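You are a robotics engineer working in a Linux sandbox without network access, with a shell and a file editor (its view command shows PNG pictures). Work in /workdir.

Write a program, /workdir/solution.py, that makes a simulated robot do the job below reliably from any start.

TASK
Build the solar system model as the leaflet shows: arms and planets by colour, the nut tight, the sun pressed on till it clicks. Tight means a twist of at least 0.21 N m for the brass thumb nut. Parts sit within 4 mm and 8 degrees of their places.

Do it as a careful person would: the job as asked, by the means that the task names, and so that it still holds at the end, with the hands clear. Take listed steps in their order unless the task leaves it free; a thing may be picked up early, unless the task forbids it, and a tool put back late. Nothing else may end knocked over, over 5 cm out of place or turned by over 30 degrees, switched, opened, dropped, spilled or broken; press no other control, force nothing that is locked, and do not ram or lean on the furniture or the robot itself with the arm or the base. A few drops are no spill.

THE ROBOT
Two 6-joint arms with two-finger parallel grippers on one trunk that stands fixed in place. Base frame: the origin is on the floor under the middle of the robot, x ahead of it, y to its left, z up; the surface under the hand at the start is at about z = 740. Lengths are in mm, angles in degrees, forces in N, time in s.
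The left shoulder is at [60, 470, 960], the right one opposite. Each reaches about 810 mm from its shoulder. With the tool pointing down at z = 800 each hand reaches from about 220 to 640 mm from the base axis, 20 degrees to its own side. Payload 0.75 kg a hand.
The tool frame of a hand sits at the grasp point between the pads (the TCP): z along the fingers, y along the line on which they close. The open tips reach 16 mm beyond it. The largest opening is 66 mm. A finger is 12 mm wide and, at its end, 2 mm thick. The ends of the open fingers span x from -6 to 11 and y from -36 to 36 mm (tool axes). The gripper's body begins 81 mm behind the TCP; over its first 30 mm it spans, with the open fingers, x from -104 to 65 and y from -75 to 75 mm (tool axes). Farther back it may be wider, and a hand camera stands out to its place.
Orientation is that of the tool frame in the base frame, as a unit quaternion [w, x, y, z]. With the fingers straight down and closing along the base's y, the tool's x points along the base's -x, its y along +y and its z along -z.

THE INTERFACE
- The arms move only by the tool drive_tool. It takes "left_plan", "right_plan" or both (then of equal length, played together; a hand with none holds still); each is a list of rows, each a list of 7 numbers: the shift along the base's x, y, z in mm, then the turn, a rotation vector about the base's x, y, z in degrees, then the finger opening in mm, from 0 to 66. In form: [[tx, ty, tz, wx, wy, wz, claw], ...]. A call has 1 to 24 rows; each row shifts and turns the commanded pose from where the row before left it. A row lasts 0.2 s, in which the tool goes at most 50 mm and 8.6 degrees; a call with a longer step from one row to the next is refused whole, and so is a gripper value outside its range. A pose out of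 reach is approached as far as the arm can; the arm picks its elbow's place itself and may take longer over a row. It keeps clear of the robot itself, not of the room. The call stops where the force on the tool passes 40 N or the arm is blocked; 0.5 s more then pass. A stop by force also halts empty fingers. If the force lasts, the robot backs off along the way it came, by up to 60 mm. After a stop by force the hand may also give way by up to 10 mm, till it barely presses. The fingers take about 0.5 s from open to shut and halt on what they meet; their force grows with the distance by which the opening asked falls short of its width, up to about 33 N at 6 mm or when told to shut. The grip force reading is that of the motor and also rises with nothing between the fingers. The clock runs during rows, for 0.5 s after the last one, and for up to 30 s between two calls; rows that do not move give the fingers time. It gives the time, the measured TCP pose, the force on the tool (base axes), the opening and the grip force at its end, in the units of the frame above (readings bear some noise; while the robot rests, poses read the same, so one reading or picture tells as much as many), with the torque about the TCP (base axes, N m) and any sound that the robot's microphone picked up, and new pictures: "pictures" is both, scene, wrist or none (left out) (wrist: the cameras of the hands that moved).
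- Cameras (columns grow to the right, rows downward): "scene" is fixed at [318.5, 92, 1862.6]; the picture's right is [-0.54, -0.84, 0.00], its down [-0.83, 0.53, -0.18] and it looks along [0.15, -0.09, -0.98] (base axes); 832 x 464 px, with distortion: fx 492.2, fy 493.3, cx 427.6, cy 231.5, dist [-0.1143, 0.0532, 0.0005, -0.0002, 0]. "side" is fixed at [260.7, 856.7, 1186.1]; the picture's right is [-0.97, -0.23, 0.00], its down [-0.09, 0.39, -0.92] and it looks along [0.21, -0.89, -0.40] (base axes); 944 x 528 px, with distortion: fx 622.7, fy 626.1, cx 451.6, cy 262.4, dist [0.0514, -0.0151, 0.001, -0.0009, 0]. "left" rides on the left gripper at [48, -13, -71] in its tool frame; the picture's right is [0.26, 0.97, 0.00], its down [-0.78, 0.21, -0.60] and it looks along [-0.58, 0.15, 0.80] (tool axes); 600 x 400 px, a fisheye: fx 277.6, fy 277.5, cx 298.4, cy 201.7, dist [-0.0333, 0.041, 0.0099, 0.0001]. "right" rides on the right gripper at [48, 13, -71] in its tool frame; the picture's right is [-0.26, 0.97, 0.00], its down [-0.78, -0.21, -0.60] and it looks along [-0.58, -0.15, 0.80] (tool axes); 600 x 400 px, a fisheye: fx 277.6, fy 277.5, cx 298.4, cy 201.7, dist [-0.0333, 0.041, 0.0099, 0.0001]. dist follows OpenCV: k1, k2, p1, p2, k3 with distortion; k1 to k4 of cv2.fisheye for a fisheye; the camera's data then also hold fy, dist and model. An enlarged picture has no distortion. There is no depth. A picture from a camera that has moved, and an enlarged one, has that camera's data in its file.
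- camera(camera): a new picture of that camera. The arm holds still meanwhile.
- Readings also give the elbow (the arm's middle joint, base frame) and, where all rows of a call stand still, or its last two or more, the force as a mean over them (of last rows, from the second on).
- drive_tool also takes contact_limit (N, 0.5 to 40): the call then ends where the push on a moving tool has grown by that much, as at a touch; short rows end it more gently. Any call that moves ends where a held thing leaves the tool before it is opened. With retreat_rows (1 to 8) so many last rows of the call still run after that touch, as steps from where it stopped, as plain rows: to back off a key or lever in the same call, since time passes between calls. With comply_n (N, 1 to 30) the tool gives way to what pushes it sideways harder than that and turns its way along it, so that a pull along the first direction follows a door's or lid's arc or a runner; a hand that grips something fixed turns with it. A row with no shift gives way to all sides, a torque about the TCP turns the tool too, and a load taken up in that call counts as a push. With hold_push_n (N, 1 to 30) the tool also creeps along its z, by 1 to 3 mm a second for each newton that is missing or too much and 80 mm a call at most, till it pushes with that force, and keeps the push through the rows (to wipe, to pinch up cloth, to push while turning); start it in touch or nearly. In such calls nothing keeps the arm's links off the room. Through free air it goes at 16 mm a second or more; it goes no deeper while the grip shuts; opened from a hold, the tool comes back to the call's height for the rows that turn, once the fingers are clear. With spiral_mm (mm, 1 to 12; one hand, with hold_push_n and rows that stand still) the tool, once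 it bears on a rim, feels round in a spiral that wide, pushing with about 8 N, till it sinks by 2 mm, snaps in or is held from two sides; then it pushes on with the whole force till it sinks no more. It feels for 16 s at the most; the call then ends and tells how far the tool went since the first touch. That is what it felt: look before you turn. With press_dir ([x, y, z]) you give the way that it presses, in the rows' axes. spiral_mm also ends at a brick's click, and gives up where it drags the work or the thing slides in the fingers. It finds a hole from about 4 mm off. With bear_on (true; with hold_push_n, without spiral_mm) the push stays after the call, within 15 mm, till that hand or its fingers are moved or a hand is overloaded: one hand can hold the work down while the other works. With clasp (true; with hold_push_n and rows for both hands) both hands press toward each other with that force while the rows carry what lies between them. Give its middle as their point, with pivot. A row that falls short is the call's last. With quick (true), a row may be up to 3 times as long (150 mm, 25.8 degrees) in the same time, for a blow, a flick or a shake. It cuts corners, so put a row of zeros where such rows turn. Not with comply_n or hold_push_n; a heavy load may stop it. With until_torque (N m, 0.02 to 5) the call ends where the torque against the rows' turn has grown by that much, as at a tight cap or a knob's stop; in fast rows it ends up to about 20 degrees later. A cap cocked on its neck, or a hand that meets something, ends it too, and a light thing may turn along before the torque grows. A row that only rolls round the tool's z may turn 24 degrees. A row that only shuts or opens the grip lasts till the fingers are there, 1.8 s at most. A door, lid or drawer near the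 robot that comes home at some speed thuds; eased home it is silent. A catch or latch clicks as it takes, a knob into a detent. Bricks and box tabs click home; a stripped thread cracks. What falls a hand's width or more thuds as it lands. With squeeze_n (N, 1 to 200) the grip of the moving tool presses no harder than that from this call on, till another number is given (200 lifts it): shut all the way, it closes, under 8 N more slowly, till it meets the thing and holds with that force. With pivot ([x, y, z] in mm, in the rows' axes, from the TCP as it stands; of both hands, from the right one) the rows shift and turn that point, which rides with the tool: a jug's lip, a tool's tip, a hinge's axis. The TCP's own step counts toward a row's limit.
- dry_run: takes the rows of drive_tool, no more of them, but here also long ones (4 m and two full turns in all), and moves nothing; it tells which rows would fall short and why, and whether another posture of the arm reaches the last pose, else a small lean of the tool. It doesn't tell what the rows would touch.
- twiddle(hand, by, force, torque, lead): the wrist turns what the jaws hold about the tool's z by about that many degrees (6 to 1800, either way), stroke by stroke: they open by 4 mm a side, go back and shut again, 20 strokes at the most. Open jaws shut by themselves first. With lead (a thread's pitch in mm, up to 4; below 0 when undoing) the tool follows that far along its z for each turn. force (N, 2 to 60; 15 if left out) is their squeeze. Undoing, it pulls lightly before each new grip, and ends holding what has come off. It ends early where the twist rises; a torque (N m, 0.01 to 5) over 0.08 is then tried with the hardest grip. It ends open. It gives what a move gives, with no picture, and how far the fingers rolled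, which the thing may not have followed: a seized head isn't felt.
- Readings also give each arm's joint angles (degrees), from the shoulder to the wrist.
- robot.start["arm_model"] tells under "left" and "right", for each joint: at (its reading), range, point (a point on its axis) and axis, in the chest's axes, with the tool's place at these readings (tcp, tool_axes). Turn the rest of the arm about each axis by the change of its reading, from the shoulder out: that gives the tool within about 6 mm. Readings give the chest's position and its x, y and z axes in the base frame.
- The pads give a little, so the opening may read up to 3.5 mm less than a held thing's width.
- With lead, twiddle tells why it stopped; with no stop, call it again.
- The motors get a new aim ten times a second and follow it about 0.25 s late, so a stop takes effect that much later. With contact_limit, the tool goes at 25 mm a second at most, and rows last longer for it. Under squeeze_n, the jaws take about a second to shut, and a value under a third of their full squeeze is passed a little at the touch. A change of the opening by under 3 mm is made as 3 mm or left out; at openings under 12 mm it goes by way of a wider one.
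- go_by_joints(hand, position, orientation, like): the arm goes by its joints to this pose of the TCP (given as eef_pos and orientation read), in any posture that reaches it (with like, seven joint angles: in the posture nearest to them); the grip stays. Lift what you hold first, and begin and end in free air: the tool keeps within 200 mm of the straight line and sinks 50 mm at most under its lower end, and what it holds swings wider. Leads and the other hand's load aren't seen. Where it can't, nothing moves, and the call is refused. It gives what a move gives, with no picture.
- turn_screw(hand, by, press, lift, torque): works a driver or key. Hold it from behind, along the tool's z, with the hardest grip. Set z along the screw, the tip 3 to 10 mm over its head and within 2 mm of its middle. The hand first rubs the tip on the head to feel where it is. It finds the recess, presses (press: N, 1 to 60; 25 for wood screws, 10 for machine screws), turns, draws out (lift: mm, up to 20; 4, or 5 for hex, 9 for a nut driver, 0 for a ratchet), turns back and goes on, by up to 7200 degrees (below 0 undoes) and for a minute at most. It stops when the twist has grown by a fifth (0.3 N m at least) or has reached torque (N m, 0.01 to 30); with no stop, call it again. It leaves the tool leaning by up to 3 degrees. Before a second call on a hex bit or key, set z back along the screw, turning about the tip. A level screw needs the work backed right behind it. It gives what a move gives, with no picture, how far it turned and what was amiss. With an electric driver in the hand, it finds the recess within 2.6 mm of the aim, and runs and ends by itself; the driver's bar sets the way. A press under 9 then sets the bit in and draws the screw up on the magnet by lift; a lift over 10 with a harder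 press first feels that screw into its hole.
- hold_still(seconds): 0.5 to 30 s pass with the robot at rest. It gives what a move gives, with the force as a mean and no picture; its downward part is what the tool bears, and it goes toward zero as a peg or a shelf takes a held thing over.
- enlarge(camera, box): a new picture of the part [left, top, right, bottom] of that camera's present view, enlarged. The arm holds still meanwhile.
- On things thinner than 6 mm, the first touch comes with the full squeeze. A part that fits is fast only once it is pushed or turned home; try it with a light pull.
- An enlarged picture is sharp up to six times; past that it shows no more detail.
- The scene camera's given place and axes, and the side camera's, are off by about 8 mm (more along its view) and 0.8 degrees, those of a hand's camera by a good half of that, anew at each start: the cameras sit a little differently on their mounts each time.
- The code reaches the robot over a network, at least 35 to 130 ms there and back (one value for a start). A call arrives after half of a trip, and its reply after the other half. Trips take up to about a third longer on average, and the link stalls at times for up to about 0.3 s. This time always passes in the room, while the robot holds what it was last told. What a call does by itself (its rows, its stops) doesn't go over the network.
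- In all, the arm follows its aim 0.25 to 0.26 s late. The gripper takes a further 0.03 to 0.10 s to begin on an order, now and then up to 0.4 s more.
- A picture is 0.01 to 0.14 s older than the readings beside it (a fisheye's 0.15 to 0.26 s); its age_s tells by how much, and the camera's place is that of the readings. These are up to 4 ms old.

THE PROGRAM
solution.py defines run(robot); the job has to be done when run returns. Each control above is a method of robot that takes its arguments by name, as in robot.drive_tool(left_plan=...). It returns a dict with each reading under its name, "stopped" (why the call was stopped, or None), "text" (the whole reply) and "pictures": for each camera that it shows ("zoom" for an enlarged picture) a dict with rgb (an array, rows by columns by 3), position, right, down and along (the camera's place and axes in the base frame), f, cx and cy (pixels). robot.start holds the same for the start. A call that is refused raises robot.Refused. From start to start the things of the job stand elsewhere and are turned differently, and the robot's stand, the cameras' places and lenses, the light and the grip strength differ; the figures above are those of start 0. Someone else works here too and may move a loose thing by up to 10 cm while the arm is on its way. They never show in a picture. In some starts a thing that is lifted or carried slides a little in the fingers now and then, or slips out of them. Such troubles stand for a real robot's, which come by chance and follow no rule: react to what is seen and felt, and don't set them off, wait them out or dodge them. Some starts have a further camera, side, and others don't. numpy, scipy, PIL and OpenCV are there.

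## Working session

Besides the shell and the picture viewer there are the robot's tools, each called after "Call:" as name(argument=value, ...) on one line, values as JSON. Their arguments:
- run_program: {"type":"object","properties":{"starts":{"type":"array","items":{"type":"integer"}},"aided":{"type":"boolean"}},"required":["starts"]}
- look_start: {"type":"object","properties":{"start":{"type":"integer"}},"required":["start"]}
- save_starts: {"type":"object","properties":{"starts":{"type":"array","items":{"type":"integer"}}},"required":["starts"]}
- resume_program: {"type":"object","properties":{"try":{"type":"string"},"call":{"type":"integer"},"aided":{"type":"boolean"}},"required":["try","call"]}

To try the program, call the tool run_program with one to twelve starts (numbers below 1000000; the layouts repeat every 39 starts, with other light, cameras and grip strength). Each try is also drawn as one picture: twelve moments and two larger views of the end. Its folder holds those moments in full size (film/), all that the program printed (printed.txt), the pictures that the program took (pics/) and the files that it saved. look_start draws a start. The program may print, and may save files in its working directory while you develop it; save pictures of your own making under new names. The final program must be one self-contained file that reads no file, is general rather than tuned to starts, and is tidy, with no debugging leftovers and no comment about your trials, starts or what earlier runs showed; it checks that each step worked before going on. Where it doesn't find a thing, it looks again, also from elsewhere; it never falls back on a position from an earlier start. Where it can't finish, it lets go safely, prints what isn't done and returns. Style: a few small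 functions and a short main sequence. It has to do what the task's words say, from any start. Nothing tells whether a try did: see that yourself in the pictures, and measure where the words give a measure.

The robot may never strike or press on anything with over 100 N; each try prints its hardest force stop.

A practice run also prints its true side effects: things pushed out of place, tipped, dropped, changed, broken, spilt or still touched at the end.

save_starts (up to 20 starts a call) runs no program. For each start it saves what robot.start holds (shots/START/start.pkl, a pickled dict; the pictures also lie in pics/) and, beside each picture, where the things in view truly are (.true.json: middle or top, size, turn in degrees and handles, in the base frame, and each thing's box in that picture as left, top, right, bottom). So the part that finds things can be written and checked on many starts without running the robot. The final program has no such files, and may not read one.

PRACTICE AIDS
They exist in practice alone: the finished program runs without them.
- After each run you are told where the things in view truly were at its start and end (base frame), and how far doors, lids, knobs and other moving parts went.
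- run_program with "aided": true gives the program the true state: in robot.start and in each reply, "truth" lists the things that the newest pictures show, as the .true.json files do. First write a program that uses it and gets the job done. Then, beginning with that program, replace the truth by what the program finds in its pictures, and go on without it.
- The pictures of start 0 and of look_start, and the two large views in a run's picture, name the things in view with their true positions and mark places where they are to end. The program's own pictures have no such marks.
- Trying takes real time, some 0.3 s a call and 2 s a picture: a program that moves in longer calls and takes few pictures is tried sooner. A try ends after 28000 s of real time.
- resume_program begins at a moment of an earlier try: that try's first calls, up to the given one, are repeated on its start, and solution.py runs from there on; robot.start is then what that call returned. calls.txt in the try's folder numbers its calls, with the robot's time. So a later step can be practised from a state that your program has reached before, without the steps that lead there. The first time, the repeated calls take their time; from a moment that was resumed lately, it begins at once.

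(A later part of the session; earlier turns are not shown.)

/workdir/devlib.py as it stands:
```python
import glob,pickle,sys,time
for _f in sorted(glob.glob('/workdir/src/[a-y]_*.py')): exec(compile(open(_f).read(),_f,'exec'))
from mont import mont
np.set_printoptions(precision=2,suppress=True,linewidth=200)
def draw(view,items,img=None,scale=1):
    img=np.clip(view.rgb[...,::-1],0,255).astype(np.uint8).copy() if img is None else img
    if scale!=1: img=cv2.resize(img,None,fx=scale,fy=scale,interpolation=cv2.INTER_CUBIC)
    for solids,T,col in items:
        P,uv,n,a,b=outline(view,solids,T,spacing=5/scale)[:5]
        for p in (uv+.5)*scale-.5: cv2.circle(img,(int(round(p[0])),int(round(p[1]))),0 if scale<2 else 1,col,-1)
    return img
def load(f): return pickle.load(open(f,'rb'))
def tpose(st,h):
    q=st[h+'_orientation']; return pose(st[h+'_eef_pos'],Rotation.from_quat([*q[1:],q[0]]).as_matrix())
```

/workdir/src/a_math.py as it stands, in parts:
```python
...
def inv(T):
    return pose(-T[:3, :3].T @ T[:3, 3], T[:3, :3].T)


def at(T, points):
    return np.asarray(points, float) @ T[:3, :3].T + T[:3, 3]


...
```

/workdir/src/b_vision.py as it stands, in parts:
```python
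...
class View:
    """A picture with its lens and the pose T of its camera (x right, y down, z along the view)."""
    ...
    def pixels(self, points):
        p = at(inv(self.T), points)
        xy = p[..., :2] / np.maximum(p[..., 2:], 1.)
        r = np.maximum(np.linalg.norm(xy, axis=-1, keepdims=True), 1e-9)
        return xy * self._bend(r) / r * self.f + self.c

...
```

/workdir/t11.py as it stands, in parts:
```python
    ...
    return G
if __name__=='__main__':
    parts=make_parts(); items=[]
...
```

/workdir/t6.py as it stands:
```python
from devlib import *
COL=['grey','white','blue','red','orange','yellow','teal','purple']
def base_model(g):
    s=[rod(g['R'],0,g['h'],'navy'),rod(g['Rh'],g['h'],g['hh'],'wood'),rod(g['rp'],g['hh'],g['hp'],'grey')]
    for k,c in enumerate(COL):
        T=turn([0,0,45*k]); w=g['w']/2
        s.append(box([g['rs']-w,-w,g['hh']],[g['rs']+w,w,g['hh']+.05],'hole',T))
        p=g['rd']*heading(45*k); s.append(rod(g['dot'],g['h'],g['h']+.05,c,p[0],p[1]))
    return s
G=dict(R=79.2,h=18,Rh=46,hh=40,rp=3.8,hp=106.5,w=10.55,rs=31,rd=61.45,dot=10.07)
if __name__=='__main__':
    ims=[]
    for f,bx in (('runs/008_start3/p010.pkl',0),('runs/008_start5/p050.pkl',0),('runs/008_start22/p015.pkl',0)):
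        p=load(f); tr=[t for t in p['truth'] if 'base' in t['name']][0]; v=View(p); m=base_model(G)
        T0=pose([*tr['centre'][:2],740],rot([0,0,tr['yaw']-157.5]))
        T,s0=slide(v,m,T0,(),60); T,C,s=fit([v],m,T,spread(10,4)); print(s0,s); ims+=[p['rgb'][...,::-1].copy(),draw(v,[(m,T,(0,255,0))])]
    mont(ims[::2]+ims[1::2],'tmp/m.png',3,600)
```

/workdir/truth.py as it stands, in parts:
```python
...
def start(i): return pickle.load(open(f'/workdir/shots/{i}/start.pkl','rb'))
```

View /workdir/tmp/m1.png

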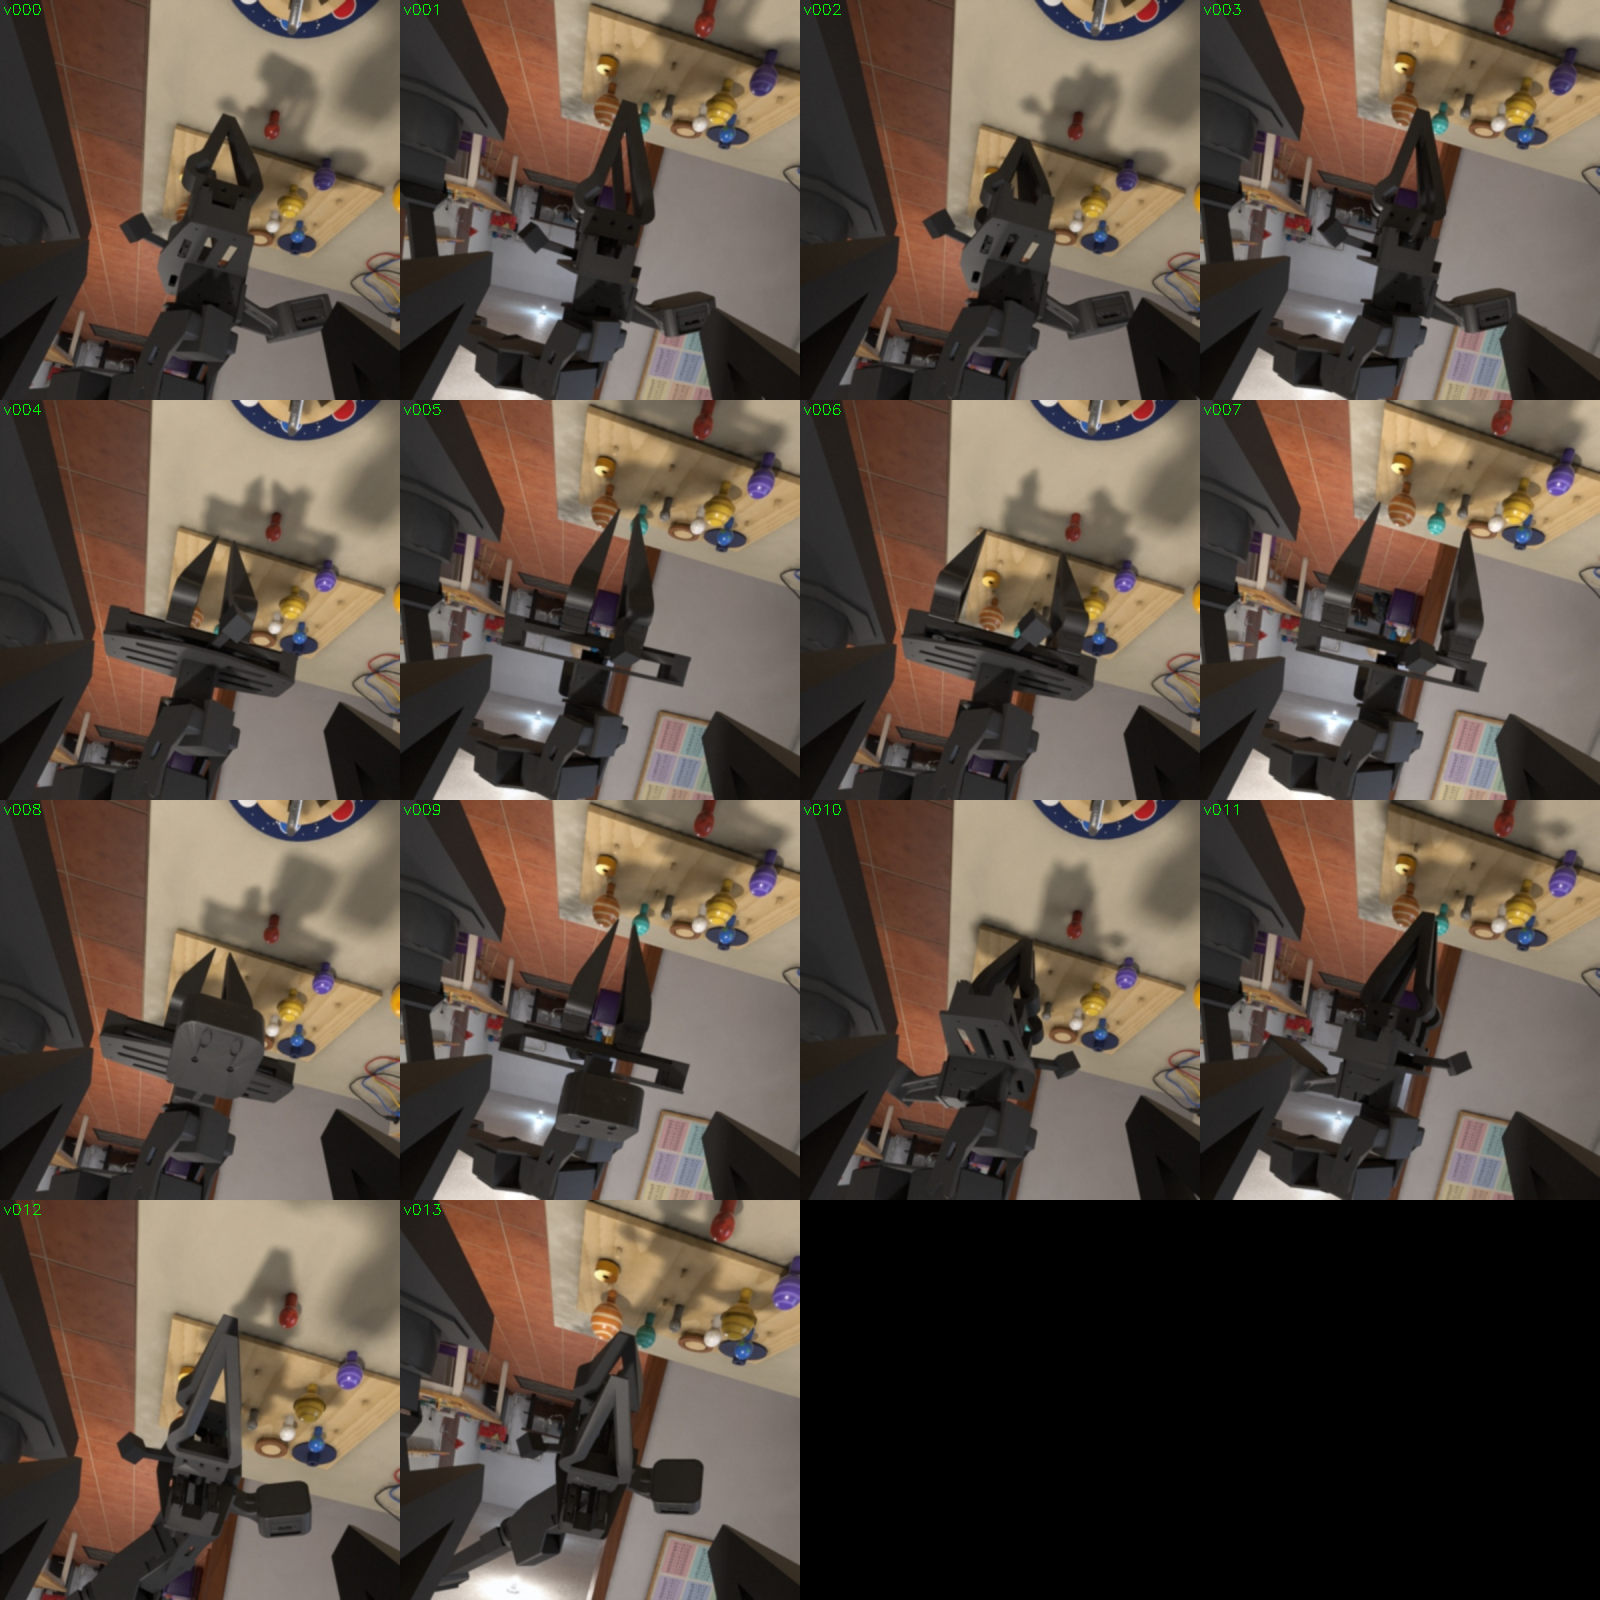

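View /workdir/tmp/m2.png

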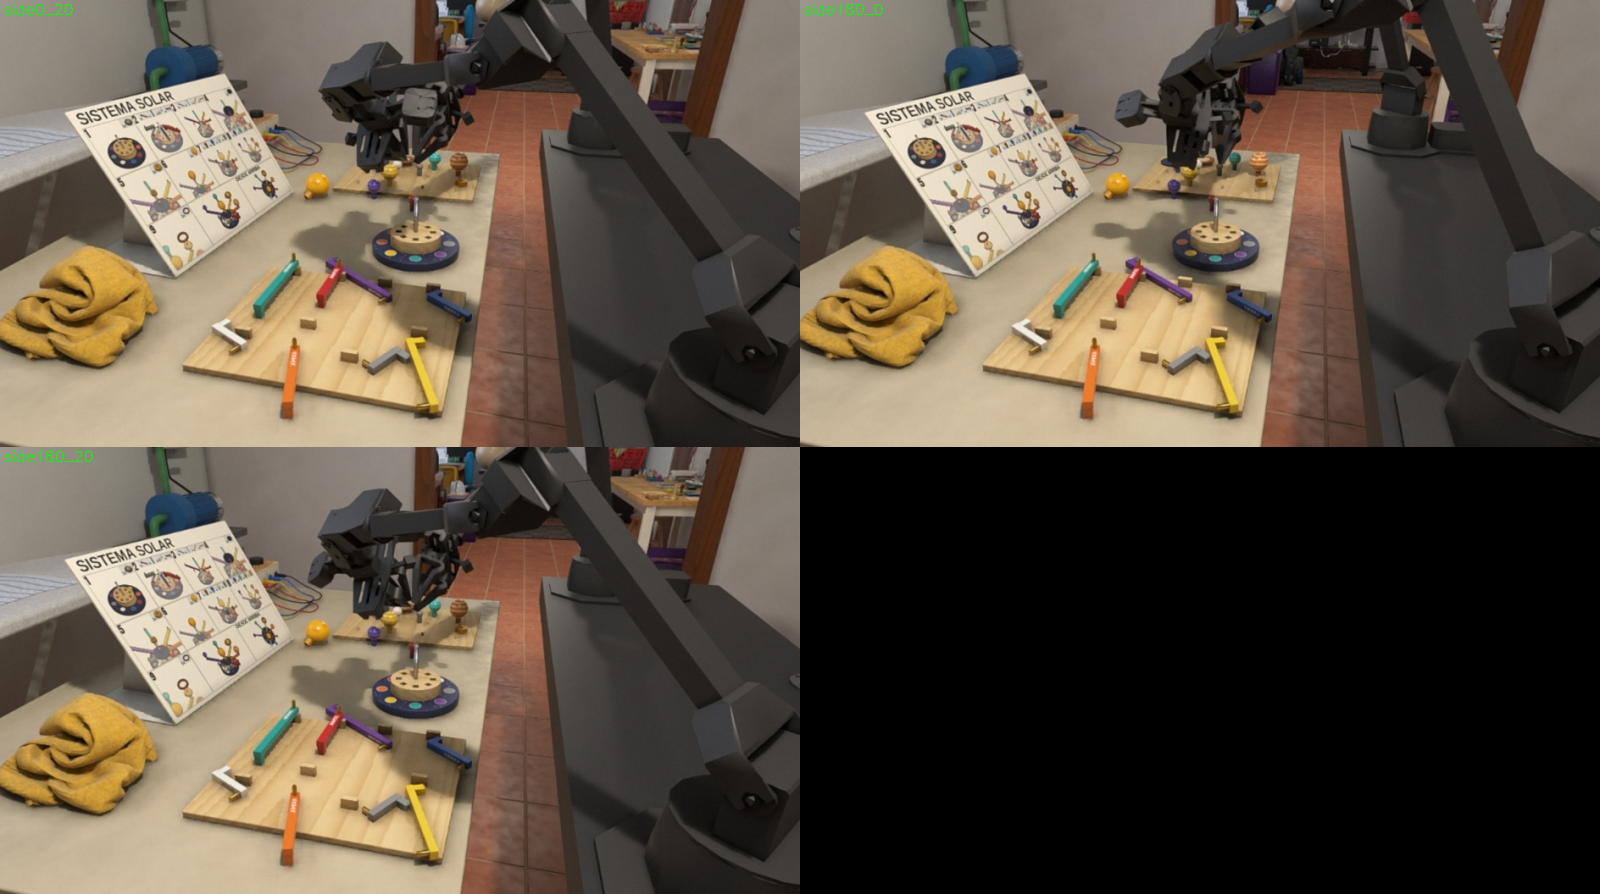

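```bash
cd /workdir; cat > t16.py <<'E'
from devlib import *
def getv(i):
    d=load(f'runs/009_start0/v{i:03d}.pkl'); v=View.__new__(View); v.__dict__=d['v']; return v,d['T']['right'],d['gap']['right']
def rect(i,plane,off,lo=(-130,-220),hi=(110,30),s=4):
    v,T,g=getv(i)
    a,b=np.meshgrid(np.arange(lo[0],hi[0],1/s),np.arange(lo[1],hi[1],1/s))
    P=np.stack([a,0*a+off,b],-1) if plane=='xz' else np.stack([0*a+off,a,b],-1)
    uv=v.pixels(at(T,P)).astype(np.float32)
    im=cv2.remap(np.clip(255*(v.rgb[...,::-1]/255)**.6,0,255).astype(np.uint8),uv,None,cv2.INTER_CUBIC)
    for x in range(lo[0],hi[0],10):
        cv2.line(im,(int((x-lo[0])*s),0),(int((x-lo[0])*s),im.shape[0]),(0,255,255) if x%50==0 else (0,140,140),1)
        if x%50==0: cv2.putText(im,str(x),(int((x-lo[0])*s)+2,14),0,.5,(0,0,255),2)
    for z in range(lo[1],hi[1],10):
        cv2.line(im,(0,int((z-lo[1])*s)),(im.shape[1],int((z-lo[1])*s)),(0,255,255) if z%50==0 else (0,140,140),1)
        if z%50==0: cv2.putText(im,str(z),(2,int((z-lo[1])*s)-2),0,.5,(0,0,255),2)
    print(i,at(inv(T),v.T[:3,3]),g)
    return im
if __name__=='__main__':
    cv2.imwrite('tmp/a.png',np.hstack([rect(3,'xz',6),rect(5,'yz',0,(-110,-220),(110,30))]))
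E
./py t16.py
```

```text
3 [ 27.06 296.86 -89.78] 12.4
5 [297.12 -27.85 -90.7 ] 12.4
```

View /workdir/tmp/a.png

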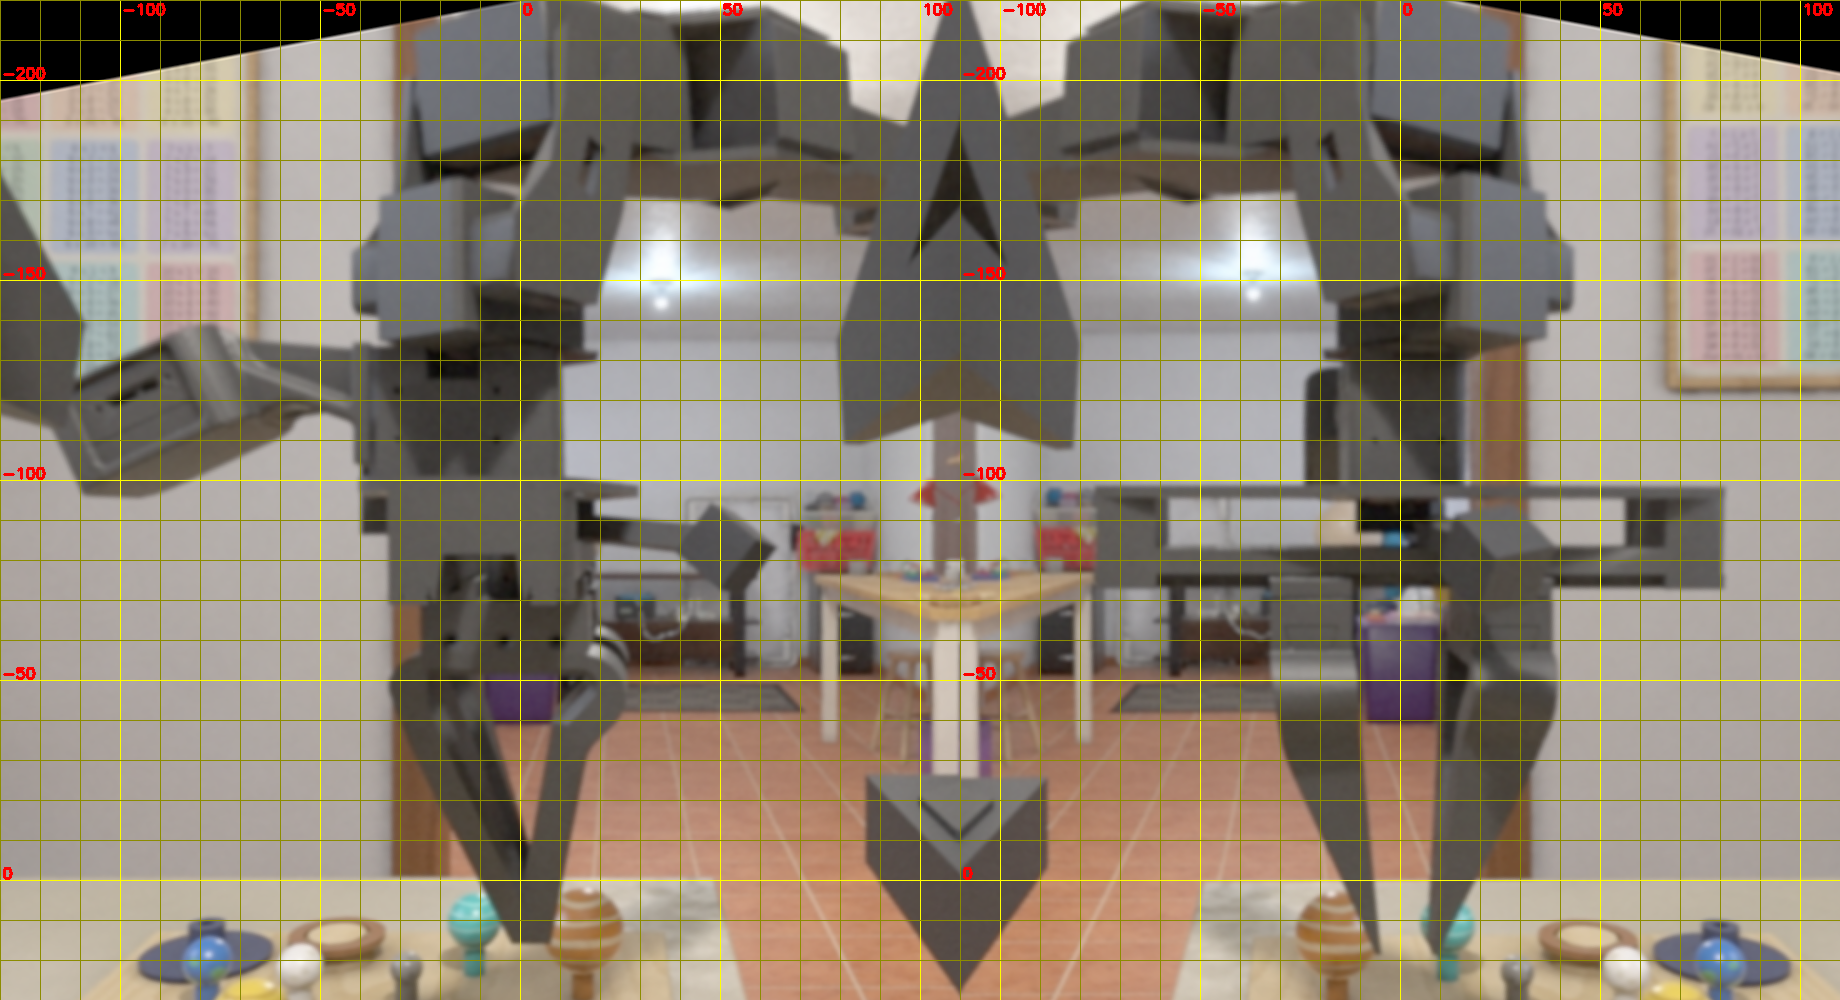

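```bash
cd /workdir; cat t10.py; grep -n "scene" dev1.py | cut -c1-260; cat tmp/rect.py; cat truth.py; python3 - <<'E'
import pickle
st=pickle.load(open('shots/0/start.pkl','rb'))
for j in st['arm_model']['left']['joints'] if 'joints' in st['arm_model']['left'] else [st['arm_model']['left']]: print({k:j[k] for k in j if k in('range',)})
E
```

```text
from t6 import *
parts=make_parts()
ims=[]
for st in (3,22,27,5):
    d=f'runs/008_start{st}/'; ps=[load(d+f'p00{k}.pkl') for k in (1,2,3)]; vs=[View(p) for p in ps]
    tr={t['name']:t for p in ps for t in p['truth']}; items=[[] for v in vs]; t0=time.time(); o=[]
    for n,P in parts.items():
        best=(None,0)
        for v in vs:
            r=find([v],P,lambda p:(p[:,0]>220)&(p[:,0]<720)&(abs(p[:,1])<600))
            if r[1]>best[1]: best=r
        P.T=best[0]
        if P.T is None: o.append(n+' NONE'); continue
        o.append('%s %.2f t%.0f/%s z%.0f'%(n[:3]+n[-4:][1],best[1],angle(P.T[:3,2],Z),tr[n]['tilt'] if n in tr else '',P.T[2,3]))
        for I in items: I.append((P.solids,P.T,(0,255,0)))
    print(st,time.time()-t0,'; '.join(o))
    pickle.dump({n:P.T for n,P in parts.items()},open(f'tmp/survey{st}.pkl','wb'))
    ims+=[draw(vs[k],items[k]) for k in (0,2)]
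mont(ims[2:6],'tmp/m.png',2,832)
from devlib import *
from truth import *
def rect(v,z=740,s=.42):
    xs=np.arange(950,100,-1/s); ys=np.arange(750,-750,-1/s)
    P=np.stack(np.broadcast_arrays(xs[:,None],ys[None,:],float(z)),-1)
    uv=v.pixels(P); im=(sample(v.rgb,uv)*v.inside(uv)[...,None])[...,::-1].astype(np.uint8).copy()
    for x in range(200,1000,100): cv2.line(im,(0,int((950-x)*s)),(im.shape[1],int((950-x)*s)),(0,255,0) if x==300 else (255,255,255),1) if x in(300,700) else 0
    for y in (-400,0,400): cv2.line(im,(int((750-y)*s),0),(int((750-y)*s),im.shape[0]),(255,255,255),1)
    return im
ims=[]
for i in (2,4,7,9,12,15,18,21,36,38,26,10):
    im=rect(View(start(i)['pictures']['scene'])); cv2.putText(im,str(i),(3,20),0,.7,(0,255,0),2); ims.append(im)
mont(ims,'tmp/m.png',3,600)
import json,glob,pickle
def truth(i):
    d={}
    for f in glob.glob(f'/workdir/shots/{i}/pics/*.true.json'):
        for t in json.load(open(f))['things']: d[t['name']]=t
    return d
def start(i): return pickle.load(open(f'/workdir/shots/{i}/start.pkl','rb'))
{'range': [[-175.0, 175.0], [-104.0, 70.0], [0.0, 0.0], [2.0, 178.0], [-175.0, 175.0], [-105.0, 126.0], [-175.0, 175.0]]}
```

```bash
cd /workdir; ls tmp | head -50; ls runs
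```

```text
CAL.pkl
a.png
b.png
cal.pkl
cast.py
lab.py
ls.py
m.png
m1.png
m2.png
play.py
rect.py
sc0.png
sc12.png
sc18.png
sc24.png
sc30.png
sc36.png
sc6.png
sd0.png
sd12.png
sd18.png
sd24.png
sd30.png
sd36.png
sd6.png
survey22.pkl
survey27.pkl
survey3.pkl
survey5.pkl
003_start0
004_start0
005_start0
006_start1
006_start34
006_start6
006_start8
007_start8
008_start22
008_start27
008_start3
008_start5
009_start0
```

```bash
cd /workdir; ./py tmp/rect.py; grep -n "scene" runs/008_start3/solution.py | cut -c1-400
```

```text
178:    b.pic('scene',tag='park')
179:    sc=robot.start['pictures']['scene']
182:        b.pic('scene',[max(u[0]-170,0),max(u[1]-95,0),min(u[0]+170,831),min(u[1]+95,463)],'tile')
```

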